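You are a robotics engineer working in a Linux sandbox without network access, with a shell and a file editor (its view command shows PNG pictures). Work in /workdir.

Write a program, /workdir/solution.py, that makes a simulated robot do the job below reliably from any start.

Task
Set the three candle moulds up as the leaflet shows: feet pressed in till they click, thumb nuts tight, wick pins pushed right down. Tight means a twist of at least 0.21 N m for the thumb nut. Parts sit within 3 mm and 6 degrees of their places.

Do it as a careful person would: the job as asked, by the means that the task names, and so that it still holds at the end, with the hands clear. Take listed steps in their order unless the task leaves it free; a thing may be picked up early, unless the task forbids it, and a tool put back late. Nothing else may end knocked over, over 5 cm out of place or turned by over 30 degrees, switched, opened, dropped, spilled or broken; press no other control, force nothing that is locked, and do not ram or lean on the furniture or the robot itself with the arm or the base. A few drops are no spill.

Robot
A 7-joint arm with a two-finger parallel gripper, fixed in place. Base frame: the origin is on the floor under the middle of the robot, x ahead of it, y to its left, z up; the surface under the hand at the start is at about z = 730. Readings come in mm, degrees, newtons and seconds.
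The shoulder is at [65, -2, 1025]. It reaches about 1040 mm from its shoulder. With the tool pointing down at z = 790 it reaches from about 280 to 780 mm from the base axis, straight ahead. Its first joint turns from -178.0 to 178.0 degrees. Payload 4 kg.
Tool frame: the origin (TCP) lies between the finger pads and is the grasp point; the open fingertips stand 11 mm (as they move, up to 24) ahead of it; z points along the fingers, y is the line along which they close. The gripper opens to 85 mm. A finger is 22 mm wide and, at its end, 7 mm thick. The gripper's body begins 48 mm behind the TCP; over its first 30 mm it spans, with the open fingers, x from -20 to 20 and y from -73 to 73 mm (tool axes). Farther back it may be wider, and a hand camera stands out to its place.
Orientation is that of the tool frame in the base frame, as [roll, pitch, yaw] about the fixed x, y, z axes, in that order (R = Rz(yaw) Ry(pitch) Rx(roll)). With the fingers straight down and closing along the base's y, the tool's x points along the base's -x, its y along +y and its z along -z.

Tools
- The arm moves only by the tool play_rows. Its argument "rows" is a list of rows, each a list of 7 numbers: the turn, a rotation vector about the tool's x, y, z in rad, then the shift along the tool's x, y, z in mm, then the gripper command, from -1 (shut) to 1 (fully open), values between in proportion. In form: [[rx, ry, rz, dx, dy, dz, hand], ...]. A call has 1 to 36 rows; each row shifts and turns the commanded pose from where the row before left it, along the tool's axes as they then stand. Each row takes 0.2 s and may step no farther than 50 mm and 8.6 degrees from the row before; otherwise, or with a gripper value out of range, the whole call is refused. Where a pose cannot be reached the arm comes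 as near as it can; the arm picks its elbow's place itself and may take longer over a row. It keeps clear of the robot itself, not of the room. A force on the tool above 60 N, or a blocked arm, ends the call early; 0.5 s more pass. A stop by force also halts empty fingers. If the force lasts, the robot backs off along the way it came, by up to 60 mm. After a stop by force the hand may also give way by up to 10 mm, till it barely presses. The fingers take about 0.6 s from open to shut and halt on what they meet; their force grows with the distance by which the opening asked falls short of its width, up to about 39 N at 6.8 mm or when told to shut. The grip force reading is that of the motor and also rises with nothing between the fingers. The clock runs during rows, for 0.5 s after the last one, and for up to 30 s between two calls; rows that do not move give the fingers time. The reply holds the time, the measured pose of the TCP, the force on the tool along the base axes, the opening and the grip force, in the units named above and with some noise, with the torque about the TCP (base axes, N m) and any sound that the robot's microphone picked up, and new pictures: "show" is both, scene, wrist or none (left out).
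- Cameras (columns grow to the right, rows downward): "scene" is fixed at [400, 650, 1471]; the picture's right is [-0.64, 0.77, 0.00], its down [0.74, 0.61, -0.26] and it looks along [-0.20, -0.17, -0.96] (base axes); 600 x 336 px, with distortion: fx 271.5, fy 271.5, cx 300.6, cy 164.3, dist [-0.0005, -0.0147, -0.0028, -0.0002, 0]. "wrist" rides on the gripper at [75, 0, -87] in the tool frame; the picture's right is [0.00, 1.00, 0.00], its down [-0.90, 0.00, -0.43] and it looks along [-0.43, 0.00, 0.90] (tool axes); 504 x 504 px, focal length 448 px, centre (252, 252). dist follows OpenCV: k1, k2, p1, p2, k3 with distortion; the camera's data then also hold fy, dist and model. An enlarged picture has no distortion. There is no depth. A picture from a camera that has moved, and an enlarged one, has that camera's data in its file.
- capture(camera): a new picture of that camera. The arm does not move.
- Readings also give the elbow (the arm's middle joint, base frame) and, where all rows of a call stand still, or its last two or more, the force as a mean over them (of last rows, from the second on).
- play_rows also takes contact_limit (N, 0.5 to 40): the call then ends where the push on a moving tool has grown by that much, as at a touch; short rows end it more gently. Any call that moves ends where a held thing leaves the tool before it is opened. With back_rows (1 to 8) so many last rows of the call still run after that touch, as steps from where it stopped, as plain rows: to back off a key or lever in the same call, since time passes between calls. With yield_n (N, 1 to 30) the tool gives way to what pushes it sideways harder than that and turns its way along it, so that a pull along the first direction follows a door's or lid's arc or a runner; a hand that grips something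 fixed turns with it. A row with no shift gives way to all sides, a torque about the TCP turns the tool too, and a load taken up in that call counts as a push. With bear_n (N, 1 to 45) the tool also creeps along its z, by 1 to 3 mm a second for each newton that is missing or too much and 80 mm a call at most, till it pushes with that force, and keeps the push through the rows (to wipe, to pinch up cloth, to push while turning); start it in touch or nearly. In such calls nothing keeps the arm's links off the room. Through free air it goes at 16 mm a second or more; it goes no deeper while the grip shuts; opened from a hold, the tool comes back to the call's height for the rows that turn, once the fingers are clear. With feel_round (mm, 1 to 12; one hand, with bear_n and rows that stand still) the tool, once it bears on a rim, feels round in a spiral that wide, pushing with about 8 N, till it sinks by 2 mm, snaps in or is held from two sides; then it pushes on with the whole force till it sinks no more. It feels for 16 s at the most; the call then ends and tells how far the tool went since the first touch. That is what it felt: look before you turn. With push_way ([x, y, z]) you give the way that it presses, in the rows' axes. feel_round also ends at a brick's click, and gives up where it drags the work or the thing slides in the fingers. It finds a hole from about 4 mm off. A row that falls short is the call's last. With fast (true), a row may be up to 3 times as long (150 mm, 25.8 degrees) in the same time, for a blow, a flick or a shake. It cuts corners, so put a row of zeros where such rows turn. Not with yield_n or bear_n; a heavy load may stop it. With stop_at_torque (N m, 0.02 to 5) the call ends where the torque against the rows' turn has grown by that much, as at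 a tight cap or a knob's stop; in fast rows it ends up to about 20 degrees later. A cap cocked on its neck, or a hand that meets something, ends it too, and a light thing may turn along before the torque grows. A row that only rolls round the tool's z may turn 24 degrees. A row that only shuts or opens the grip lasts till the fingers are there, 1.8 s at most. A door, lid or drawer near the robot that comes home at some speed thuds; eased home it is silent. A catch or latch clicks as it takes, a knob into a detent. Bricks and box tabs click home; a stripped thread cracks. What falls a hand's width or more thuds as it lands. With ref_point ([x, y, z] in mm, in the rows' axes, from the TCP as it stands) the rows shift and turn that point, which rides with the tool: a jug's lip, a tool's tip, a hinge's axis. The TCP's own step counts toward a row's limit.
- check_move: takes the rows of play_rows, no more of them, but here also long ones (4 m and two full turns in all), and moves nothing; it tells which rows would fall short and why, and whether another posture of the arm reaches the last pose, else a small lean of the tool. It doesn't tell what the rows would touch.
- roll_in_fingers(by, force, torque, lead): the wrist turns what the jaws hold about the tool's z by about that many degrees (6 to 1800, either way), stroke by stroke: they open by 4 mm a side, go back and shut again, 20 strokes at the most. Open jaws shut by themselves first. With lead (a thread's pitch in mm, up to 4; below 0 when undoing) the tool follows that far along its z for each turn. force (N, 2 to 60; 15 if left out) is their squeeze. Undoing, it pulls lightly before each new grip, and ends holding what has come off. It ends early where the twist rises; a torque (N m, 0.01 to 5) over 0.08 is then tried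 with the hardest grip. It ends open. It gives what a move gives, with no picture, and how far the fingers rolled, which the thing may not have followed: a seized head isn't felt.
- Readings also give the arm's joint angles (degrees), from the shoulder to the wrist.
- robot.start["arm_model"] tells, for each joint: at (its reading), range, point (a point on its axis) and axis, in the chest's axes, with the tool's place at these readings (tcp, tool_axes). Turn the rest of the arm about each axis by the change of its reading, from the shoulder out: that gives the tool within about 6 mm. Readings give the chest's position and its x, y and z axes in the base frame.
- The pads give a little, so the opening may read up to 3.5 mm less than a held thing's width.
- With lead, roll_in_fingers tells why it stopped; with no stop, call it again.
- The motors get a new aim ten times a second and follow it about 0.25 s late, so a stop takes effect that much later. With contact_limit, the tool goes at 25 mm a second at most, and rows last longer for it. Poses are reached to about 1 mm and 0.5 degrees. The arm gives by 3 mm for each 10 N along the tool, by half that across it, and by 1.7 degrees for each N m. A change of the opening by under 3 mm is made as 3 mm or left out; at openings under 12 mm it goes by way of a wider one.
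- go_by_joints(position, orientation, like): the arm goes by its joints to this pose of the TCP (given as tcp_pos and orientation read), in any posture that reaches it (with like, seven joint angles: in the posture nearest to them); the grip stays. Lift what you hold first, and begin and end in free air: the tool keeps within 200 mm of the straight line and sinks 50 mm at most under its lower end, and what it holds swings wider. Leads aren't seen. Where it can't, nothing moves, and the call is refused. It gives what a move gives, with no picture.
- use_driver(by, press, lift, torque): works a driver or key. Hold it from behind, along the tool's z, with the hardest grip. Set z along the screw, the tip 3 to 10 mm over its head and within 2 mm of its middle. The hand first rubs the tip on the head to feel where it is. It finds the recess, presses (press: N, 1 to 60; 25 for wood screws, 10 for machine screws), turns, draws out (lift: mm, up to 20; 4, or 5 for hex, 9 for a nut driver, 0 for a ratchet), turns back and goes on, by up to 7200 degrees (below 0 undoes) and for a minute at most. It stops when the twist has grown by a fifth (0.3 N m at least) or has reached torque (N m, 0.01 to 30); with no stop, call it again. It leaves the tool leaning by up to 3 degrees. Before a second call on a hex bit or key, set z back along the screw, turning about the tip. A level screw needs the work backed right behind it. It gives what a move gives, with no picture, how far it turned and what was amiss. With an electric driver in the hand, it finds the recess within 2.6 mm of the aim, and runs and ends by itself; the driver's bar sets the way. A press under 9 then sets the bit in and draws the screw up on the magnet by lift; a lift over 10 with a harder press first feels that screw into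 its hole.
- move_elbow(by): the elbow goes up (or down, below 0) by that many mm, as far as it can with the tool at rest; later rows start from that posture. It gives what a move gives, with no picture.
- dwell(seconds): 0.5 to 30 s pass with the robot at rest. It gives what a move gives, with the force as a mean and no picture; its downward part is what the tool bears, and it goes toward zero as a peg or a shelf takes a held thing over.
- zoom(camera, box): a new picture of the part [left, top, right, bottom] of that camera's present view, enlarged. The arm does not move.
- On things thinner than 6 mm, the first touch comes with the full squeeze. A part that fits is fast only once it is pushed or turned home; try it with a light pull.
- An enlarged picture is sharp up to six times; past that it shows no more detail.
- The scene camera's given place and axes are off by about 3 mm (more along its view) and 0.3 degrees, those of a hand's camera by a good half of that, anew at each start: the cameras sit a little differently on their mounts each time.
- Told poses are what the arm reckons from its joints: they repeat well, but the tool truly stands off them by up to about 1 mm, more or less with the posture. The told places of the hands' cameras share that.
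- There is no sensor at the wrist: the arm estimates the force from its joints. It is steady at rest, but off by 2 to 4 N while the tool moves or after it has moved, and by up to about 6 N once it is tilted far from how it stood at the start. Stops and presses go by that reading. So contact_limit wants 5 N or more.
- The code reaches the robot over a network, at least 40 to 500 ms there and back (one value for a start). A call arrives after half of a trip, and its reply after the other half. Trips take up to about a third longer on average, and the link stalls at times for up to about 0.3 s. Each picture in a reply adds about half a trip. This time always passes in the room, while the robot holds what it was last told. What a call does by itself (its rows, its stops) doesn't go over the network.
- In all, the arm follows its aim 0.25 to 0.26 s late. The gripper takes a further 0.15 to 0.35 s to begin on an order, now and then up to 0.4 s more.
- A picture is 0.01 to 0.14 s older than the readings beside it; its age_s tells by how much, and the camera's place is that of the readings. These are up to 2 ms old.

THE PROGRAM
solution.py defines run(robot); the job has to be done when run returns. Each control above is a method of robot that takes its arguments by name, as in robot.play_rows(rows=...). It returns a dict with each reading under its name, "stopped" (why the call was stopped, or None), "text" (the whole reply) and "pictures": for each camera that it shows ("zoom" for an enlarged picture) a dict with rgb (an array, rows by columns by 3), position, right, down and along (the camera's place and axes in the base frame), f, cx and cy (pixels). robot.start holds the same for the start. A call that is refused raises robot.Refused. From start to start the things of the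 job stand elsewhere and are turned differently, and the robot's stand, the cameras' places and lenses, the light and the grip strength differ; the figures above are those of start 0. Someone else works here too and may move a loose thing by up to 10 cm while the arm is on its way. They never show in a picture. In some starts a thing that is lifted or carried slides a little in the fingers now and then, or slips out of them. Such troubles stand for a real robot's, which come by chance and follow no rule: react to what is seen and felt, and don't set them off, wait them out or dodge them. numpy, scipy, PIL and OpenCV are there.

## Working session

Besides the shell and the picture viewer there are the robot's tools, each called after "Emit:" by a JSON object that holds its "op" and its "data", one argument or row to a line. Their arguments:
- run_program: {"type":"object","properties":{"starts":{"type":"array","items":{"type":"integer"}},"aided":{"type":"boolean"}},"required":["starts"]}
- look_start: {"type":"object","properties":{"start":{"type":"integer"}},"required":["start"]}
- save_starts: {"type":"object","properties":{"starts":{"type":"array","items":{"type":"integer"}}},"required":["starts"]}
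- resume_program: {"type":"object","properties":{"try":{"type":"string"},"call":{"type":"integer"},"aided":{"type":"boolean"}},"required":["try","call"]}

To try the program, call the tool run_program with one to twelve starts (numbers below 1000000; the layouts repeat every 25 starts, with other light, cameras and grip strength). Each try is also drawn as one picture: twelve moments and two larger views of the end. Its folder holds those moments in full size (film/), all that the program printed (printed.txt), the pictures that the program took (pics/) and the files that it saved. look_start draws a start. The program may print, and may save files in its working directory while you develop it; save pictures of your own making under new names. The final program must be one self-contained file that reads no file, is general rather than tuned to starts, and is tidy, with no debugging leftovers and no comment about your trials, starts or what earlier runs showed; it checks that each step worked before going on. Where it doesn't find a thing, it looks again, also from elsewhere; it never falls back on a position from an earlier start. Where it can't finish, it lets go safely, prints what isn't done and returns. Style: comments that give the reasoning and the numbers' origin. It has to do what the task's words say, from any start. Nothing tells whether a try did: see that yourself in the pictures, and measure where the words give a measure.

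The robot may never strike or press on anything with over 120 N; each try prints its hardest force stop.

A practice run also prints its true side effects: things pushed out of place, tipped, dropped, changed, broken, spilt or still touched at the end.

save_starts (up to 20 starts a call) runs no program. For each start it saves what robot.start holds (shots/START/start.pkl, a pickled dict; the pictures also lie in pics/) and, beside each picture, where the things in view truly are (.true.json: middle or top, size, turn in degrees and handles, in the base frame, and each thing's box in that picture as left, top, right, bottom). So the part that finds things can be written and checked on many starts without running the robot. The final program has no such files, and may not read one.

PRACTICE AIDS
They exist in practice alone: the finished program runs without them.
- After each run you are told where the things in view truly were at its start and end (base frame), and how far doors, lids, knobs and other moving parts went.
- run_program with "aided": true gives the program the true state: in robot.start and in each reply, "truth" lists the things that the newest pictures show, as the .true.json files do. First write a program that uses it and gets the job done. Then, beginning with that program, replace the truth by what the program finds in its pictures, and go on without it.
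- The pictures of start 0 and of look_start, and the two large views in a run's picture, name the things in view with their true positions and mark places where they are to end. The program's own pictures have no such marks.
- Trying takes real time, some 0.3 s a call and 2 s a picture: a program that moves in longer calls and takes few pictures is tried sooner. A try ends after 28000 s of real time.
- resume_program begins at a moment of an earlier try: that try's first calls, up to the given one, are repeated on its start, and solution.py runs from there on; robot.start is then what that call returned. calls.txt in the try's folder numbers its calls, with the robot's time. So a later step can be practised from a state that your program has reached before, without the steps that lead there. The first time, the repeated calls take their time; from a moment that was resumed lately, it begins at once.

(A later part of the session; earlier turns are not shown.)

```bash
cd /workdir && sed -n 1,420p src/f_job.py
```

```text
# ------------------------------------------------------------------------------------------------
# The job
# ------------------------------------------------------------------------------------------------

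TIGHT = 0.3     # N m. The task asks for 0.21; the fingers slip on a nut at about 0.45
NUT_BITE = 6.5  # the fingertips stay this far above a nut's underside: on its rim, not its collar


class Job:
    def __init__(self, robot):
        self.arm, self.scene = Arm(robot), Scene()
        self.held = self.in_hand = None     # the part in the fingers, and its pose in the tool
        self.origin = None                  # where that part lay
        self.tight = False
        self.surveys = itertools.count()

    # Moving and looking -------------------------------------------------------------------------

    def check(self):
        """Raises Trouble if the last move was stopped, or has lost the part."""
        if self.held and self.arm.width < self.held.width - 6:
            raise Trouble(f"the {self.held.name} slipped out")
        if self.arm.stopped:
            raise Trouble(self.arm.stopped)

    def travel(self, goal):
        """Goes to a pose by a free way. If the arm is in its own way, it is untangled first."""
        arm = self.arm
        load = self.held and (self.in_hand, self.held.box)
        for tangled in (arm.turned_over, True):
            if tangled:
                arm.untangle()
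            arm.follow(Room(self.scene, self.held).route(arm.tool, arm.roll, goal, arm.width, load))
            if "robot's body" not in str(arm.stopped):
                self.check()
                if distance(arm.tool, goal) < 10 and turn_between(arm.tool, goal) < 5:
                    return
        raise FellShort("the arm fell short")

    def look_down(self, point):
        with suppress(FellShort):   # a view from nearby will do
            self.travel(overview(point))
        return self.arm.look()

    def look_twice(self, point):
        """Two views from above, 170 mm apart, so that they tell heights as well."""
        aside = 85 * unit(np.cross(UP, point - SHOULDER))
        return [self.look_down(point + way * aside) for way in (-1, 1)]

    def behind_others(self, views, part):
        """The views, told what may hide this part in them."""
        for view in views:
            view.cover = np.r_[view.hand, self.scene.faces(part)]
        return views

    # Finding things -----------------------------------------------------------------------------

    def find_plate(self, leads):
        """Looks at these points in turn till the plate shows, then makes sure from right above."""
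        scene = self.scene
        for point in leads:
            for needed, half in ((0.38, 230), (0.6, 40)):
                views = [self.look_down(point)]
                merit, plate = find_flat(scene.assembly, views, grid(pose([*point[:2], BOARD_Z]),
                                                                    half, 6), range(0, 180, 4))
                if merit < needed:
                    break
                point = plate[:3, 3]
            else:
                return scene.move_plate(plate)
        raise Trouble("the base plate is not to be seen")

    def survey(self):
        """Views of the board and 130 mm round it, in which each spot shows at least twice.

        Every other survey goes the other way round, lest the arm's first joint wind up to its
        stop, and looks from other places.
        """
        again = next(self.surveys) % 2
        row = np.array([-300, -100, 110, 320]) + 45 * again
        path = [(x, -150 - 25 * again) for x in row] + [(x, 140 - 25 * again) for x in row[::-1]]
        return [self.look_down(apply(self.scene.plate, [x, y, 0]))
                for x, y in (reversed(path) if again else path)]

    def take_stock(self):
        """Finds the plate, the board, every part and other things, and calibrates the camera."""
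        arm, scene = self.arm, self.scene
        arm.rise()
        ahead = heading(arm.tool[:3, 3] - SHOULDER)
        self.find_plate([SHOULDER + turn(2, angle) @ [570, 0, 0] for angle in
                         sorted(range(-90, 70, 26), key=lambda angle: abs(angle - ahead))])
        views = self.survey()
        middle, close = scene.plate[:3, 3], []
        for twist in (135, 45, -45, -135):      # the fingertips pass 25 mm over the posts
            self.travel(pose(middle + (POST_TOP + 36) * UP,
                             turn(2, heading(middle - SHOULDER) + twist) @ DOWN))
            close.append(arm.look())
        # End for end, only the plate's outer seats differ. All these views together settle that.
        fits = []
        for yaw in (0, 180):
            mount, plate = calibrate(views, close, scene.plate @ pose(axes=turn(2, yaw)))
            fits.append((agreement(PLATE, plate, views + close)[0], mount, plate))
        share, arm.mount, plate = max(fits, key=first)
        if share < 0.6:     # a right fit has 0.7 to 0.9, one that is end for end about 0.5
            raise Trouble("the views of the base plate don't agree")
        scene.plate = levelled(plate, BOARD_Z)
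        for view in views:
            view.camera = view.told @ arm.mount

        yaw = heading(plate[:3, 0])
        merit, board = find_flat(BOARD, views, grid(levelled(plate, TABLE_Z), 110, 5),
                                 yaw + np.arange(-12, 12.1, 1))
        if merit < 0.4:
            raise Trouble("the board is not to be seen")
        if board[:3, 1] @ (middle - SHOULDER) < 0:      # the holder is on the far side
            board = board @ pose(axes=turn(2, 180))
        scene.board, scene.holder = board, board @ pose(HOLDER_PLACE)
        points = grid(board, BOARD_HALF + 30, 10)
        scene.grey = usual_tint(views, points[scene.ground(points, -8) > TABLE_Z])
        scene.table_tint = usual_tint(views, points[scene.ground(points, 8) == TABLE_Z])
        self.find_parts(scene.parts, views)
        scene.clutter = find_clutter(views, scene)

    def find_parts(self, parts, views):
        """Finds these parts in a survey. The plain ones come first, and then can't mislead."""
        scene, unsure = self.scene, []
        spots = grid(scene.board @ pose([0, 40, 0]), BOARD_HALF + [160, 95], 4)
        for part in sorted(parts, key=lambda part: (part.tint is None, -part.sides)):
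            views = self.behind_others(views, part)
            fits = find_part(part, views, scene, spots, scene.haunts(part))
            if fits and fits[0][0] >= SURE:
                part.T = fits[0][1]
            else:
                unsure.append((part, [apply(T, part.hold) for _, T in fits]))
        for part, leads in unsure:
            leads = [point for i, point in enumerate(leads)
                     if all(np.linalg.norm(point - earlier) > 50 for earlier in leads[:i])]
            self.find_near(part, leads[:6], 50)

    def find_near(self, part, points, half):
        """Looks closer round each of these points, till the part is found. Returns the merit."""
        best = LIKELY, None
        for point in points:
            views = self.behind_others(self.look_twice(point), part)
            best = max([best] + find_part(part, views, self.scene, grid(pose(point), half, 4),
                                          self.scene.haunts(part)), key=first)
            if best[0] >= SURE:
                break
        merit, part.T = best
        return merit

    def find_again(self, part, point):
        """A part has been moved, has slipped, or wasn't where it seemed to be.

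        Most often it is still near this point; so a fit within 30 mm of that needs less merit.
        """
        merit = 0 if point is None else self.find_near(part, [point], 140)
        if merit > LIKELY and np.linalg.norm(apply(part.T, part.hold) - point) < 30:
            merit += 0.08
        if merit < GOOD:
            self.find_parts([part], self.survey())
        if part.T is None:
            raise Trouble(f"the {part.name} is not to be seen")
        self.scene.claim(part)

    def find_elsewhere(self, part):
        """Searches for a part anew, and prefers other finds to the one that has led nowhere."""
        part.doubted, part.T = [apply(part.T, part.shape.middle)], None
        try:
            self.find_again(part, None)
        finally:
            part.doubted = []

    def measure_plate(self, views):
        """The plate is loose and creeps when it is touched, so it is measured before each use."""
        scene = self.scene
        share, plate = refit(scene.assembly, scene.plate, views,
                             lambda: [climb(scene.assembly, scene.plate, views, (0, 0, 0), [2])],
                             0.6, (3, 3, 0.5, 0.01, 0.01, 2))
        if share < 0.45:
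            raise PlateMoved("the base plate has moved")
        # A slight error in the camera's height is kept in the pose, as it holds for the parts too.
        scene.move_plate(levelled(plate, np.clip(plate[2, 3], BOARD_Z - 1.5, BOARD_Z + 1.5)))

    def measure_held(self, views):
        """A part turns to the pads as they shut, and may slide between them on the way."""
        arm, part = self.arm, self.held
        expected = arm.tool @ self.in_hand
        along, closing = expected[:3, 2], arm.tool[:3, 1]
        aside = unit(np.cross(closing, along))
        axes = np.c_[aside, np.cross(along, aside), along]

        def others():
            for slide in itertools.product([0, -4, 4], [0], range(-12, 7, 3)):
                yield shifted(expected, axes @ slide)
            yield climb(part.shape, expected, views, part.hold)
            if part.shape is BRIDGE:
                yield slid(expected, views)

        if part.kind == "pin":
            share, T = fit_held_pin(expected, views, axes, part.hold)
        else:
            doubt = (3, 0.5, 3, 1, 5, 0.01 if part.sides == ROUND else 3)
            share, T = refit(part.shape, expected, views, others, 0.8, doubt, axes=axes,
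                             about=part.hold)
        if share < 0.4:
            raise Trouble(f"the {part.name} doesn't show in the fingers")
        self.in_hand = inverse(arm.tool) @ part.like(T, arm.tool @ self.in_hand)
        for view in views:
            view.cover = np.r_[view.hand, apply(T, part.shape.faces)]

    # Taking and setting down --------------------------------------------------------------------

    def choose(self, part):
        """A grasp for the part, and poses to set it down in first, if that is better or needed."""
        room = Room(self.scene, part)
        rise = part.entry - part.rest + 20
        taking, setting, T, grasp = room.plan(part, self.scene.places(part), rise, True)
        cost, spots = taking + setting, None
        if cost > USUAL_COST[part.kind] + 5 + 10 * part.moves:
            for tilt in TILTS[part.kind]:
                free = room.free_spots(part, tilt)
                staged = room.plan(part, free, 20, False)
                if staged[0] + USUAL_COST[part.kind] + 4 < cost and staged[1] < np.inf:
                    cost, T, grasp, spots = 0, *staged[2:], free
                if cost < np.inf:
                    break
        if cost == np.inf:
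            raise Cornered(f"there is no room to take the {part.name}")
        part.T = T
        return grasp, spots

    def take(self, part):
        """Picks a part up. Returns the poses to stand it in, or None if it can go to its place."""
        arm, scene = self.arm, self.scene
        needed = 0.5
        for _ in range(5):
            grasp, spots = self.choose(part)
            part.failed.append(part.T @ grasp.T)
            arm.grip(grasp.width + PLAY)
            self.travel(backed(part.T @ grasp.T, GATE))
            merit, T = measure(part, part.T, self.behind_others([arm.look()], part), scene)
            if merit < needed:
                before = apply(part.T, part.hold)
                self.find_again(part, before)
                if np.linalg.norm(apply(part.T, part.hold) - before) < 3:
                    needed = 0.3    # it is there, but shows badly from so near
                part.failed.pop()
                continue
            part.T = part.like(T, part.T)
            goal = part.T @ grasp.T
            if (distance(backed(goal, GATE), arm.tool) < 15
                    and Room(scene, part).cost(goal, grasp.width, LIFT) < np.inf):
                break
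            part.failed.pop()
        else:
            raise Trouble(f"the {part.name} can't be made out")
        for by in (35, 22):
            arm.line(backed(goal, by))
        if not arm.line(goal, contact_limit=10):
            arm.shift((goal[:3, 3] - arm.tool[:3, 3]) * 0.7)
        elif distance(arm.tool, goal) < 3:      # the fingertips have met the board a little early
            arm.shift(2.5 * UP)
        self.check()
        arm.grip(0)
        if not -4.5 < arm.width - grasp.width < 3 and not -4.5 < arm.width - part.width < 3:
            raise Trouble(f"the fingers didn't get the {part.name}")
        self.held, self.in_hand, self.origin = part, inverse(grasp.T), part.T
        part.mishaps = 0
        arm.sounds.clear()
        arm.shift(LIFT * UP, step=10)
        self.check()
        part.failed.pop()
        return spots

    def hover(self, spots, rise):
        """Carries the held part to this height over the handiest of these poses. Returns that."""
        G = inverse(self.in_hand)
        room = Room(self.scene, self.held)
        spot = room.best_spot(G, max(self.arm.width, self.held.width), spots, rise - 12)[1]
        if spot is None:
            raise Trouble(f"there is no room to set the {self.held.name} down")
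        self.travel(from_course(within_reach(to_course(shifted(spot, rise * UP) @ G), LONGEST - 4)))
        return spot

    def let_go(self):
        arm, part = self.arm, self.held
        part.T, self.held = arm.tool @ self.in_hand, None
        arm.grip(max(arm.width, part.width) + PLAY)
        arm.retreat(GATE)

    def set_down(self, spots):
        """Sets the held part down in the handiest of these poses."""
        arm = self.arm
        spot = self.hover(spots, LIFT)
        self.measure_held([arm.look()])
        arm.line(shifted(spot, LIFT * UP) @ inverse(self.in_hand))
        arm.line(shifted(spot, 5 * UP) @ inverse(self.in_hand), contact_limit=12)
        self.check()
        arm.shift(-9 * UP, step=2, contact_limit=5)
        self.held.moves += 1
        self.let_go()

    def put_aside(self):
        """Sets the held part on a free spot or back where it lay, if there is room for that."""
        part = self.held
        with suppress(Trouble):
            free = Room(self.scene, part).free_spots(part, TILTS[part.kind][0])
            self.set_down(free + [self.origin])

    def push_out(self, part):
        """Pushes a part that the fingers can't get round into the open."""
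        arm = self.arm
        goal, way = Room(self.scene, part).plan_push(part)
        arm.grip(0)
        self.travel(backed(goal, GATE))
        for by in (35, 20, 10):
            arm.line(backed(goal, by))
        arm.line(backed(goal, -3), step=2, contact_limit=5)
        if distance(arm.tool, goal) < 5:
            arm.shift(way, step=10, contact_limit=10)
            part.T = shifted(part.T, (arm.tool - goal)[:3, 3] * [1, 1, 0])
            arm.shift(-4 * unit(way))
        arm.retreat(GATE)

    # Fitting parts ------------------------------------------------------------------------------

    def sight(self):
        """Measures the held part and its place in one picture, so that the camera's errors cancel.

        Returns the frame in which the place is given. A pin's hole is small, and is in the bridge,
        which has play on the posts; so it is measured itself, in an enlarged picture as well.
        """
        arm, scene = self.arm, self.scene
        views = [arm.look()]
        if self.held.kind == "pin":
            views.append(arm.look(apply(arm.tool @ self.in_hand, -4 * UP)))
        self.measure_held(views)
        self.measure_plate(views[:1])
        if self.held.kind != "pin":
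            return scene.plate
        bridge, = scene.of_kind("bridge")
        bridge.T = fit(BRIDGE, bridge.T, views, (1, 1, 0.3, 0.01, 0.01, 1))
        return bridge.like(bridge.T, scene.plate) @ inverse(bridge.place)

    def put_in(self, part):
        """Lowers the held part into its place, as far as it goes with a light push, and lets go."""
        arm, scene = self.arm, self.scene
        spot = self.hover(scene.places(part), part.entry - part.rest + 32)
        place = inverse(scene.plate) @ shifted(spot, -part.rest * UP)
        # A pin that is held may jam at its foot's hole; let go there, it finds its own way in.
        enough = 25 if part.kind == "pin" else part.rest + 2
        for _ in range(4):
            for heights in ((24, 18, 13), (10, 7, 4.5, 2)):
                goal = self.sight() @ place @ inverse(self.in_hand)
                arm.glide(shifted(goal, part.entry * UP), heights)
                self.check()
            # The arm gives by 3 mm for each 10 N, so the moves aim well below the place.
            aim = self.lowest(goal) if part.kind == "foot" else -10
            for limit in (6, 14):
                arm.shift((goal[2, 3] + aim - arm.tool[2, 3]) * UP, step=2, contact_limit=limit)
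                height = arm.tool[2, 3] - goal[2, 3]
                if not enough < height < part.entry - 1:
                    break
            if height <= enough and arm.width > part.width - 6:
                return self.let_go()
            arm.shift((part.entry + 30 - height) * UP, step=10)
            self.check()
        raise Trouble(f"the {part.name} doesn't go in")

    def lowest(self, goal):
        """How far above goal the hand has to stop, to keep 3 mm from a seat's rim and the posts."""
        room, boxes = Room(self.scene, self.held), hand_boxes(self.arm.width)
        return next((height for height in np.arange(0, self.held.rest, 0.5)
                     if min(room.gaps(shifted(goal, height * UP), boxes)) >= 3), self.held.rest)

    def inspect(self, part):
        """Measures a part on the plate from where the hand is. Returns how much too high it is."""
        scene = self.scene
        scene.mark(part, False)
        view = self.arm.look()
        view.cover = np.r_[view.hand, apply(part.T, part.shape.faces)]
        try:
            self.measure_plate([view])
        finally:
            scene.mark(part, part.fast)
        place = scene.plate @ part.place
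        # It may have stayed where it was let go, or have dropped from there.
        guesses = [pose([*place[:2, 3], z], part.T[:3, :3])
                   for z in np.arange(max(part.T[2, 3], place[2, 3]), place[2, 3] - 1.5, -2.5)]
        views = self.behind_others([view], part)
        share, T = refit(part.shape, guesses[0], views, lambda: guesses[1:], 1,
                         (1, 1, 3, 2, 2, 0.01 if part.sides == ROUND else 8))
        if share < 0.45 or not scene.accept(part, T):
            raise Trouble(f"the {part.name} doesn't sit in its place")
        return T[2, 3] - place[2, 3]

    def press(self, part, opening, forces):
        """Presses on a part's top with the fingertips, harder each time, till it clicks.

        Returns how far above its place the part was felt to stand.
        """
        arm, scene = self.arm, self.scene
        above = part.T[2, 3] - (scene.plate @ part.place)[2, 3]
        arm.grip(opening)
        G = pose((part.shape.high[2] + fingertip(opening)) * UP, DOWN)
        spots = [shifted(part.T @ spin, -above * UP) for spin in part.turns]
        spot = Room(scene, part).best_spot(G, max(opening - PLAY, 0), spots, above + 10)[1]
        if spot is None:
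            raise Trouble(f"there is no room to press the {part.name}")
        goal = spot @ G
        self.travel(shifted(goal, (above + 22) * UP))
        arm.glide(goal, above + np.array([14, 9, 5]))
        for force in forces:
            arm.shift((goal[2, 3] - 5 - force - arm.tool[2, 3]) * UP, step=2, contact_limit=force)
            if "snap" in arm.sounds:
                break
        height = arm.tool[2, 3] - goal[2, 3]
```

```bash
cd /workdir && sed -n 420,620p src/f_job.py
```

```text
        height = arm.tool[2, 3] - goal[2, 3]
        part.T = shifted(part.T, (max(height, 0) - above) * UP)
        arm.retreat(50)
        arm.grip(part.width + PLAY)
        return height

    def install(self, part):
        """One try at getting a part from where it lies into its place."""
        for _ in range(6):
            spots = self.take(part)
            if spots is None:
                break
            self.set_down(spots)
        else:
            raise Trouble(f"the {part.name} doesn't stand up")
        self.put_in(part)
        self.inspect(part)

    def seat(self, part):
        """Presses a foot in till it clicks, or a pin right down, or runs a nut down its thread."""
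        arm, scene = self.arm, self.scene
        if part.kind == "foot":
            # It clicks at about 20 N. The fingertips stand on its top ring, 12 mm from its axis.
            for _ in range(3):
                if not part.fast and "snap" not in arm.sounds:
                    self.press(part, 24, (15, 25, 33))
                part.fast = part.fast or "snap" in arm.sounds
                arm.sounds.clear()
                self.inspect(part)
                if part.fast:
                    return
            raise Trouble(f"the {part.name} doesn't click")
        if part.kind == "pin":
            # The pads give by about 1 mm. A pin that isn't felt at all is not in its hole.
            if not any(-2.5 < self.press(part, 0, (force,)) < 1 for force in (12, 25)):
                scene.mark(part, False)
                raise Trouble("the wick pin doesn't go right down")
            scene.mark(part, True)
        if part.kind == "nut":
            self.run_down(part)

    # The thumb nuts -----------------------------------------------------------------------------

    def over_nut(self, nut):
        """Brings the open hand upright over a nut on its post. Returns the gap under the nut."""
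        arm = self.arm
        upright = turn(2, heading(nut.T[:3, 3] - SHOULDER)) @ DOWN
        goal = pose(nut.T[:3, 3] + (NUT_BITE + fingertip(nut.width) + 20) * UP, upright)
        arm.grip(nut.width + PLAY + 6)
        self.travel(goal)
        return self.inspect(nut)

    def turn_nut(self, nut, angle, torque):
        """Turns the nut under the hand on by this angle. Returns whether this twist came first."""
        arm = self.arm
        yaw = heading(arm.tool[:3, 0])
        yaw += (heading(nut.T[:3, 0]) - yaw + 15) % 30 - 15     # facing two of its twelve sides
        bite = nut.gap + NUT_BITE + fingertip(nut.width)
        goal = pose(apply(self.scene.plate @ nut.place, bite * UP), turn(2, yaw) @ DOWN)
        arm.glide(goal, (14, 9, 4, 0))
        self.check()
        nut.fast = True
        angle, reached = arm.screw(angle, torque)
        down = angle / 360 * THREAD_LEAD
        nut.gap, nut.T = nut.gap - down, nut.T @ pose(-down * UP, turn(2, -angle))
        arm.grip(nut.width + PLAY + 6)
        arm.retreat(20)
        return reached

    def run_down(self, nut):
        """Runs a nut down with a light grip, till it all but touches the bridge.

        Counted turns give the gap to 0.1 mm. A picture is only good to 1 mm, but shows whether the
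        nut has followed the fingers.
        """
        for _ in range(8):
            seen = self.over_nut(nut)
            if abs(seen - nut.gap) > 1.6:
                nut.gap = seen - 0.5    # better to stop too soon
            if nut.gap < 0.25:
                return
            angle = min((nut.gap - 0.1) / THREAD_LEAD * 360, 750)   # one call does no more
            if self.turn_nut(nut, angle, 0.08) and nut.gap < 1.6:
                nut.gap = 0.0
                return
        raise Trouble("the thumb nut doesn't run down its thread")

    def tighten(self):
        """Tightens the nuts alternately, a twelfth of a turn at a time, till each was tight twice.

        They have to go down evenly. The bridge is a lever on the outer tubes: a nut that is ahead
        lifts the far end nine times as much, and then tips its tube and foot out of their seat.
        """
        nuts = self.scene.of_kind("nut")
        for _ in range(36):
            nut, other = sorted(nuts, key=lambda nut: (nut.firm, -nut.gap))
            if nut.firm == 2:
                return
            self.over_nut(nut)
            if self.turn_nut(nut, 30, TIGHT):
                nut.firm += 1
            else:   # the bridge may have settled, so the other nut has to be tried again as well
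                nut.firm, other.firm = 0, min(other.firm, 1)
        raise Trouble("a thumb nut doesn't get tight")

    # The whole ----------------------------------------------------------------------------------

    def recover(self, part, trouble):
        """Gets the hand free and empty after a mishap, and finds out where things are now."""
        arm, scene = self.arm, self.scene
        part.mishaps += 1
        if isinstance(trouble, Cornered):
            with suppress(Trouble):
                self.push_out(part)
        where = None if part.T is None else apply(part.T, part.hold)
        if self.held:
            arm.grip(0)
            if arm.width < part.width - 6:
                self.held, where = None, arm.tool[:3, 3]
        if not self.held:
            arm.grip(max(arm.width, part.width + PLAY))
            if arm.tool[2, 3] < 950:
                arm.retreat(40)
        if isinstance(trouble, PlateMoved):
            self.find_plate([scene.plate[:3, 3]] * 2)
        if self.held and part.kind != "pin":    # a fresh grip may help; a pin is best just kept
            self.put_aside()
        elif not self.held and not part.placed:
            if part.mishaps % 3 == 0 and part.T is not None:
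                self.find_elsewhere(part)
            else:
                self.find_again(part, where)
            scene.accept(part, part.T)

    def attend_to(self, part, step):
        """Does a step, and tries again after mishaps. Returns whether it got done."""
        for _ in range(5):
            try:
                step()
                return True
            except (Trouble, self.arm.robot.Refused) as trouble:
                print(f"Trouble: {trouble}.")
                with suppress(Trouble, self.arm.robot.Refused):
                    self.recover(part, trouble)
        return False

    def finish(self, part):
        """Takes a part from whatever stage it is at to the end of its step."""
        if self.held:
            self.put_in(part)
            self.inspect(part)
        elif not part.placed:
            if part.T is None:
                self.find_again(part, None)
            self.install(part)
        self.seat(part)

    def work(self):
        """Goes through the leaflet's steps, each only once the one before is complete."""
        scene = self.scene
        try:
            self.take_stock()
        except Trouble as trouble:
            print(f"Trouble: {trouble}.")
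            self.take_stock()
        for kind in ("foot", "tube", "bridge", "nut", "pin"):
            parts = scene.of_kind(kind)
            for part in 2 * parts:      # one that can't be got at may be free after the others
                if not part.done and self.held in (None, part):
                    part.done = self.attend_to(part, partial(self.finish, part))
            if not all(part.done for part in parts):
                return
            if kind == "nut":
                self.tight = self.attend_to(parts[0], self.tighten)
                if not self.tight:
                    return

    def withdraw(self):
        """Sets down what the hand still holds, and raises it well above everything."""
        arm = self.arm
        if self.held:
            self.put_aside()
        if self.held:
            arm.shift((TABLE_Z - arm.tool[2, 3]) * UP, step=5, contact_limit=5)
            self.let_go()
        arm.rise()


def run(robot):
    """Does the job as far as it can be done, and says what is left."""
    job = Job(robot)
    try:
        job.work()
    except Exception as trouble:    # whatever it was, the hand has to end up empty and clear
        print(f"Trouble: {trouble}.")
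    with suppress(Trouble, robot.Refused):
        job.withdraw()
    names = Counter(part.name for part in job.scene.parts if not part.done)
    left = [f"{count} {name}{'s' * (count > 1)} to fit" for name, count in names.items()]
    left += [] if job.tight else ["the thumb nuts to tighten"]
    print(f"Not done. Still left: {', '.join(left)}." if left else "The moulds are set up.")
```

```bash
cd /workdir && cat src/d_scene.py
```

```text
# ------------------------------------------------------------------------------------------------
# The parts, the free space, and plans that keep to it
# ------------------------------------------------------------------------------------------------

PLAY = 10.0     # the fingers open this much wider than a part: 5 mm a side, for errors of about 1
GATE = 60.0     # from this far back the camera sees a whole part, clear of the fingers
LIFT = 50.0     # draws a pin out of its holder, which is 40 mm high
ROOMY = 14.0    # the distance kept from things on the way
# What a plan costs at best (see Room.cost), as the fingertips come close to what a part goes on.
USUAL_COST = {"foot": 4, "tube": 3, "bridge": 10, "nut": 4, "pin": 20}
# The tilts at which a part rests. The hand turns it by 110 degrees at the most, so one that is
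# upside down goes onto its side first; where there is no room for that, it is moved as it lies.
TILTS = {"foot": (0, 90, 180), "tube": (0, 90), "bridge": (0,), "nut": (0, 90, 180), "pin": (87,)}


class Grasp(NamedTuple):
    T: np.ndarray       # the tool's pose in the part's frame
    width: float
    pitch: float        # against the part's axis
    cost: float
    direct: bool        # whether the part can go into its place with it
    style: tuple        # the same for grasps that differ only by the part's symmetry


class Part:
    """A part of the set: how it looks, how it may be held, and where it belongs and was last seen.

    tint is its colour against the board's grey (see View.tint); bare metal has none. holds lists
    pairs of a height on its axis that the pads cover, and how far past it the fingertips go. The
    deepest comes first and is much preferred, as a carried part may slide by some millimetres.
    The tool may pitch by up to lean against that axis while the part goes in. The part first
    touches its place, given in the plate's frame, at entry above its final height, and is let go
    at rest above it.
    """

    def __init__(self, name, shape, sides, width, tint, holds, lean, place, entry, rest=0.0):
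        self.name, self.shape, self.sides, self.width = name, shape, sides, width
        self.kind = name.split()[-1]
        self.tint = tint and np.array(tint)
        self.holds, self.lean = holds, lean
        self.place, self.entry, self.rest = pose(place), entry, rest
        self.hold = holds[0][0] * UP
        self.box = np.c_[shape.low, shape.high][None]
        self.turns = [pose(axes=turn(2, yaw)) for yaw in np.arange(0, 360, 360 / min(sides, 16))]
        self.ends = [np.eye(4)]     # a tube and the bridge are the same upside down
        if self.kind in ("tube", "bridge"):
            self.ends.append(turned(np.eye(4), turn(0, 180), shape.middle))
        self.T = None
        self.placed = self.done = False
        self.fast = False           # clicked in or on its thread: a pull would drag the plate along
        self.failed = []            # tool poses from which taking it has gone wrong
        self.mishaps = 0            # since it was last in the fingers
        self.doubted = []           # places where something else may have been taken for it
        self.moves = 0              # how often it has been set down for a better grip
        self.gap, self.firm = THREAD_RUN, 0     # a nut's way to go, and how often it felt tight

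    def like(self, T, other):
        """The pose that looks the same as T and is turned least from the other one."""
        T = min((T @ end @ spin for end in self.ends for spin in self.turns),
                key=lambda A: turn_between(A, other))
        if self.sides == ROUND:
            T = pose(T[:3, 3], swing(other[:3, 2], T[:3, 2]) @ other[:3, :3])
        return T

    @cached_property
    def grasps(self):
        """All ways to bring the pads onto two opposite sides.

        Weak grasps are shallow, near a pad's edge, near the end of a side, or across corners. They
        are for parts that lie badly, and only serve to stand them up; but a pin can't stand, and
        needs little grip.
        """
        sides = [(0, self.width, 0)]
        if self.sides == 6:
            sides.append((30, self.width / np.cos(np.radians(30)), 0))
        if self.sides <= 4:
            sides += [(0, self.width, way * self.shape.high[0] * 0.6) for way in (-1, 1)]
        grasps = []
        for (angle, width, along), pitch, (rank, (height, bite)), aside in itertools.product(
                sides, np.arange(-180, 180, 7.5), enumerate(self.holds), (0, -6, 6, -9, 9)):
            weak = (width != self.width) + (along != 0) + (bite < 4) + (aside / 6) ** 2
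            shallow = rank * (0.5 if self.kind == "tube" else 4)    # a tube has length to spare
            direct = abs(pitch) <= self.lean and (not weak or self.kind == "pin")
            R = turn(2, angle) @ DOWN @ turn(1, pitch)
            T = pose([along, 0, height] + R @ [aside, 0, bite - fingertip(width)], R)
            grasps += [Grasp(spin @ T, width, pitch, shallow + 2 * weak, direct,
                             (angle, pitch, rank, aside, along)) for spin in self.turns]
        return grasps


def rested(part, R):
    """The part turned by R and touching the level z = 0, with its hold over the origin."""
    return pose([*-(R @ part.hold)[:2], -(part.shape.cloud @ R[2]).min()], R)


def make_parts():
    """The parts in the leaflet's order."""
    red, blue, green = (0.9, -0.15), (-0.45, 0.45), (-0.55, -0.5)
    # Fingers that hold a foot deep can't follow it into its seat: it drops the last few mm.
    feet = [Part(f"{name} foot", foot_shape(sides, r), sides, 2 * r, tint,
                 [(11, 7), (12, 6), (14, 5), (16, 4.5)], 16, (x, 0, PLATE_THICK), SEAT_HIGH, 5.0)
            for (name, (sides, r, x)), tint in zip(MOULDS.items(), (red, blue, green))]
    tubes = [Part(f"{name} tube", tube_shape(sides, r), sides, 2 * r - 6, None,
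                  [(60, 10), (68, 10), (48, 10)], 16, (x, 0, PLATE_THICK + FLANGE_HIGH),
                  FOOT_HIGH - FLANGE_HIGH)
             for name, (sides, r, x) in MOULDS.items()]
    bridge = Part("bridge", BRIDGE, 2, 24, (0.12, -0.2), [(8, 5), (10, 3), (11, 2)], 8,
                  (0, 0, BRIDGE_Z), POST_TOP - BRIDGE_Z)
    top = BRIDGE_Z + BRIDGE_THICK
    # A nut slides down its post till the thread takes it.
    nuts = [Part("thumb nut", NUT, 12, 29, (0.1, -0.45), [(10, 6.5), (11, 5), (11, 2.5)], 8,
                 (x, 0, top), POST_TOP - top, 6.8) for x in (-POST_X, POST_X)]
    pins = [Part("wick pin", PIN, ROUND, 14.8, (0.2, -0.2), [(111, 7), (113, 6), (113, 3)], 45,
                 (x, 0, top - PIN_ROD), PIN_ROD, 4.0) for _, _, x in MOULDS.values()]
    return feet + tubes + [bridge] + nuts + pins


class Scene:
    """What is known to stand where."""

    def __init__(self):
        self.parts = make_parts()
        self.board = self.holder = self.plate = None
        self.grey = self.table_tint = None  # the tints of board and table, in this camera and light
        self.assembly = PLATE               # the plate with the parts that are on it
        self.clutter = np.zeros((0, 3))     # points on things that don't belong to the set

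    def of_kind(self, kind):
        return [part for part in self.parts if part.kind == kind]

    def move_plate(self, plate):
        for part in self.parts:
            if part.placed:
                part.T = plate @ inverse(self.plate) @ part.T
        self.plate = plate

    def mark(self, part, placed):
        part.placed = placed
        self.assembly = joined([(PLATE, np.eye(4))] + [(p.shape, inverse(self.plate) @ p.T)
                                                       for p in self.parts if p.placed])

    def accept(self, part, T):
        """Whether T is the part's place, or a little above it. If so, it now counts as placed."""
        place = part.like(self.plate @ part.place, T)
        *aside, above = apply(inverse(place) @ T, part.hold) - part.hold
        askew = part.kind != "nut" and turn_between(place, T) > 12
        # A nut that has sunk down its post without being turned is upside down.
        lowest = THREAD_RUN / 2 if part.kind == "nut" and not part.fast else -3
        if (askew or np.hypot(*aside) > 2.5 or angle_between(T[:3, 2], UP) > 7
                or not lowest < above < (27 if part.kind == "pin" else part.rest + 2.5)):
            return False
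        part.T = levelled(T, place[2, 3] + (max(above, 0) if part.rest else 0))
        self.mark(part, True)
        return True

    def claim(self, part):
        """A part that was overlooked at first counts as clutter. Such a lone patch is forgotten."""
        away = cKDTree(apply(part.T, part.shape.cloud)[:, :2]).query(self.clutter[:, :2])[0]
        if not ((away > 20) & (away < 32)).any():
            self.clutter = self.clutter[away > 20]

    def places(self, part):
        """The poses in which a part may be let go."""
        return [shifted(self.plate @ part.place @ spin, part.rest * UP) for spin in part.turns]

    def haunts(self, part):
        """Poses in which to look for a part first: the last one known, and the holder's holes."""
        poses = [] if part.T is None else [part.T]
        if part.kind == "pin":
            others = [pin.T for pin in self.of_kind("pin") if pin is not part and pin.T is not None]
            holes = [self.holder @ pose([x, 0, 0]) for x in HOLDER_HOLES]
            poses += [hole for hole in holes if all(distance(hole, T) > 20 for T in others)]
        return poses

    def things(self, without=None):
        things = [(PLATE, self.plate), (HOLDER, self.holder)]
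        things += [(part.shape, part.T) for part in self.parts if part is not without]
        return [(shape, T) for shape, T in things if T is not None]

    def faces(self, without=None):
        return np.concatenate([apply(T, shape.faces) for shape, T in self.things(without)])

    def ground(self, points, border=0.0):
        """The height of the table, the board or the seats' rims under these points."""
        height = np.full(len(points), TABLE_Z)
        for T, half, high in ((self.board, BOARD_HALF, BOARD_THICK),
                              (self.plate, PLATE_HALF, PLATE_THICK + SEAT_HIGH)):
            if T is not None:
                over = (abs(apply(inverse(T), points)[:, :2]) < half + border).all(axis=1)
                height[over] = T[2, 3] + high
        return height

    def tops(self, points, part):
        """The height at which a part would come to lie at these points, on whatever is there."""
        cloud = np.concatenate([apply(T, shape.cloud) for shape, T in self.things(part)
                                if shape is not PLATE])
        under = cKDTree(cloud[:, :2]).query_ball_point(points[:, :2], part.width / 3)
        return np.array([cloud[i, 2].max(initial=z) for i, z in zip(under, self.ground(points))])


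class Room:
    """The free space, as it is with one part taken out."""

    def __init__(self, scene, without=None):
        self.scene = scene
        points = np.concatenate([apply(T, shape.cloud) for shape, T in scene.things(without)]
                                + [scene.clutter])
        self.points = points[points[:, 2] > scene.ground(points, 1) + 1]

    def gaps(self, T, boxes):
        """How far these boxes at T are above the ground, and from other things (30 mm at most)."""
        corners = box_corners(boxes)
        edges = (corners[:, [0, 1, 2, 3, 0, 1, 4, 5]] + corners[:, [4, 5, 6, 7, 2, 3, 6, 7]]) / 2
        outer = apply(T, np.concatenate([corners, edges], axis=1).reshape(-1, 3))
        low, high = boxes[..., 0], boxes[..., 1]
        points = apply(inverse(T), self.points)
        near = ((points > low.min(axis=0) - 30) & (points < high.max(axis=0) + 30)).all(axis=1)
        outside = np.maximum(abs(points[near, None] - (low + high) / 2) - (high - low) / 2, 0)
        return ((outer[:, 2] - self.scene.ground(outer, 3)).min(),
                np.sqrt((outside ** 2).sum(axis=2).min(initial=30 ** 2)))

    def cost(self, T, width, rise, limit=np.inf):
        """How awkward it is to grip or let go at T; infinite where it would be over the limit.

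        The open hand comes or goes along its axis, and the shut hand straight up by rise.
        """
        back = [backed(T, by) for by in (0, 20, 40, GATE)]
        raised = [shifted(T, height * UP) for height in np.arange(rise, 5, -25)]
        cost, least = max(map(strain, back + raised)), np.inf
        for A, opening in [(T, width)] + [(A, width + PLAY) for A in back] + [
                (A, width) for A in raised]:
            if cost + 25 / least >= limit:
                return np.inf
            above, aside = self.gaps(A, hand_boxes(opening))
            if above < 1.5 or aside < 2:
                return np.inf
            least = min(least, aside)
        return cost + 25 / least

    def best_spot(self, G, width, spots, rise):
        """Of these poses for a part held with the tool at G, the handiest, after its cost."""
        best = np.inf, None
        for least, spot in sorted(((strain(spot @ G), spot) for spot in spots), key=first):
            if least + 25 / 30 >= best[0]:
                break
            best = min(best, (self.cost(spot @ G, width, rise, best[0]), spot), key=first)
        return best

    def free_spots(self, part, tilt=0):
        """Poses for a part on the roomiest few spots of the board within easy reach.

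        A part that isn't upright has to lie so that the leaning hand can turn it further. It may
        drop the last 3 mm, since the fingers that turn a nut over stand out past it.
        """
        board = self.scene.board
        corners = apply(self.scene.plate, grid(np.eye(4), PLATE_HALF, 19.9))
        things = cKDTree(np.r_[self.points, corners][:, :2])
        points = grid(shifted(board, BOARD_THICK * UP), BOARD_HALF - 50, 20)
        merit = (np.minimum(things.query(points[:, :2])[0], 90)
                 - abs(np.linalg.norm((points - SHOULDER)[:, :2], axis=1) - 460) / 8)
        resting = rested(part, turn(0, tilt))
        onward = [grasp for grasp in part.grasps if abs(abs(grasp.pitch) - tilt + 45) < 8
                  and abs((resting @ grasp.T)[2, 1]) < 0.01 and apply(
                      resting @ grasp.T, box_corners(hand_boxes(grasp.width)))[..., 2].min() > 1.5]
        onward = sorted(onward, key=lambda grasp: grasp.cost)[:4]
        spots = []
        while len(spots) < 60 and merit.max() > -np.inf:
            point = points[merit.argmax()]
            merit[np.linalg.norm(points - point, axis=1) < 35] = -np.inf
            for yaw in range(0, 360, 15):
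                T = pose(point, board[:3, :3] @ turn(2, yaw)) @ resting
                cloud = apply(T, part.shape.cloud[::3])
                if (things.query(cloud[:, :2])[0].min() > 20
                        and (abs(apply(inverse(board), cloud)[:, :2]) < BOARD_HALF - 10).all()
                        and (not tilt or any(self.cost(T @ grasp.T, grasp.width, LIFT, 10) < np.inf
                                             for grasp in onward))):
                    spots.append(T)
        return [shifted(T @ spin, 3 * UP) for T in spots for spin in part.turns] if tilt else spots

    def plan(self, part, spots, rise, direct):
        """The best way to take a part to one of these poses.

        Returns the cost of taking it, that of setting it down, the part's pose and the grasp.
        """
        options, poses = [], [part.T @ end for end in part.ends]
        if part.sides == ROUND and abs(part.T[2, 2]) < 0.5:     # rolled so that the pads are level
            poses = [T @ pose(axes=turn(2, heading(T[2]) + roll))
                     for T in poses for roll in (0, -7.5, 7.5)]
        for T, grasp in itertools.product(poses, part.grasps):
            tool = T @ grasp.T
            if (grasp.direct or not direct) and (least := strain(tool)) < np.inf:
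                again = sum(turn_between(tool, other) < 25 for other in part.failed)
                options.append((least, grasp.cost + 3 * again, T, grasp))
        best, settings = (np.inf, 0, None, None), {}
        for least, extra, T, grasp in sorted(options, key=lambda option: sum(option[:2])):
            setting = settings.get(grasp.style, 25 / 30)
            if least + extra + setting + 25 / 30 >= sum(best[:2]):
                continue
            taking = extra + self.cost(T @ grasp.T, grasp.width, LIFT,
                                       sum(best[:2]) - extra - setting)
            if taking < np.inf:
                if grasp.style not in settings:
                    settings[grasp.style] = self.best_spot(grasp.T, grasp.width, spots, rise)[0]
                best = min(best, (taking, settings[grasp.style], T, grasp),
                           key=lambda option: sum(option[:2]))
        return best

    def ways_out(self, part):
        """Straight ways along which a part can slide to more room, the best first."""
        scene, things, from_above = self.scene, cKDTree(self.points), cKDTree(self.points[:, :2])
        cloud, hold = apply(part.T, part.shape.cloud), apply(part.T, part.hold)

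        def touching(way):
            return ((things.query(cloud + way, distance_upper_bound=3)[0] < 3)
                    | (cloud[:, 2] < scene.ground(cloud + way) - 2)).sum()

        def merit(way):
            return (min(from_above.query((hold + way)[:2])[0], 100) - np.linalg.norm(way) / 20
                    - max(np.linalg.norm((hold + way - SHOULDER)[:2]) - 560, 0) / 8)

        # Pushed any way but along its axis, a round or long part that lies would roll or swing.
        axis, ways = part.T[:3, 0 if part.kind == "bridge" else 2], []
        unruly = abs(axis[2]) < 0.5 and (part.sides == ROUND or part.kind in ("tube", "bridge"))
        for angle in (heading(axis) + np.array([0, -12, 12, 180]) if unruly else
                      heading(scene.plate[:3, 0]) + np.arange(0, 360, 30)):
            for way in np.outer(range(10, 330, 10), turn(2, angle)[:, 0]):
                # It stays on its level, and away from the table's edge in front of the board.
                if (touching(way) > touching(0) + 3
                        or np.ptp(scene.ground(np.array([hold, hold + way]), -10)) > 1
                        or apply(inverse(scene.board), hold + way)[1] < 30 - BOARD_HALF[1]):
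                    break
                ways.append(way)
        return sorted((way for way in ways if merit(way) > merit(0 * way) + 5), key=merit)[::-1]

    def plan_push(self, part):
        """Where to set the shut fingertips down behind a part, and the way to push it out.

        For a pin they come down over its rod, and catch its head by the shoulder.
        """
        pin, cloud = part.kind == "pin", apply(part.T, part.shape.cloud)
        tip = apply(part.T, part.hold if pin else part.shape.middle)
        tip[2] = tip[2] + 3 if pin else cloud[:, 2].min() + 6
        body, boxes = Room(self.scene), hand_boxes(0)
        body.points = cloud[cloud[:, 2] > tip[2]]

        def cost(T):
            if (least := strain(T)) == np.inf:
                return least
            gap = min(min(self.gaps(backed(T, by), boxes)) for by in (0, 20, 40, GATE))
            return least + 25 / gap if gap > 2 else np.inf

        @cache
        def hands(angle):
            frame, found = pose(tip, turn(2, angle)), []
            for twist, askew, roll, pitch, aside in itertools.product(
                    range(0, 360, 90), (0, -25, 25), range(-24, 25, 8), range(-16, 17, 8),
                    (0, -8, 8)):
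                R = turn(0, roll) @ turn(1, pitch) @ turn(2, twist + askew) @ DOWN
                T = backed(frame @ pose([0, aside, 0], R), fingertip(0))
                while strain(T) < np.inf and body.gaps(T, boxes)[1] < PLAY / 2:
                    T = shifted(T, -4 * frame[:3, 0])
                found.append((cost(T) + abs(askew) / 6 + abs(pitch) / 3 + abs(aside) / 3, T))
            return [T for least, T in sorted(found, key=first)[:12] if least < np.inf]

        for way in self.ways_out(part):
            for T in hands(round(heading(way))):
                if all(cost(shifted(T, share * way)) < np.inf for share in np.linspace(1, 0, 16)):
                    return T, way
        raise Trouble(f"the {part.name} can't be pushed out")

    def route(self, start, roll, goal, opening, load=None):
        """The lowest way from start to goal that keeps clear: up, across and down.

        load is a held part's pose in the tool and its box. Each leg ends with a rest, since the
        arm follows a quarter of a second late and would cut the corner.
        """
        def gap(T):
            return min(*self.gaps(T, hand_boxes(opening)),
                       *(self.gaps(T @ load[0], load[1]) if load else [np.inf]))

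        a, b = to_course(start, roll), to_course(goal)
        needs = min(gap(start) - 1, ROOMY), ROOMY, min(gap(goal) - 1, ROOMY)
        best = -np.inf, None
        for rise in range(0, 280, 15):
            top = max(a[2], b[2]) + rise
            corners = [a] + [within_reach(np.r_[c[:2], top, c[3:]]) for c in (a, b)] + [b]
            legs = [steps_between(p, q) for p, q in itertools.pairwise(corners)]
            spare = min(gap(T) - need for leg, need in zip(legs, needs) for T in leg)
            if spare > best[0]:
                best = spare, [T for leg in legs for T in leg + leg[-1:]]
            if spare >= 0:
                break
        if best[0] < -ROOMY / 2:
            raise Trouble("no free way")
        return best[1]
```

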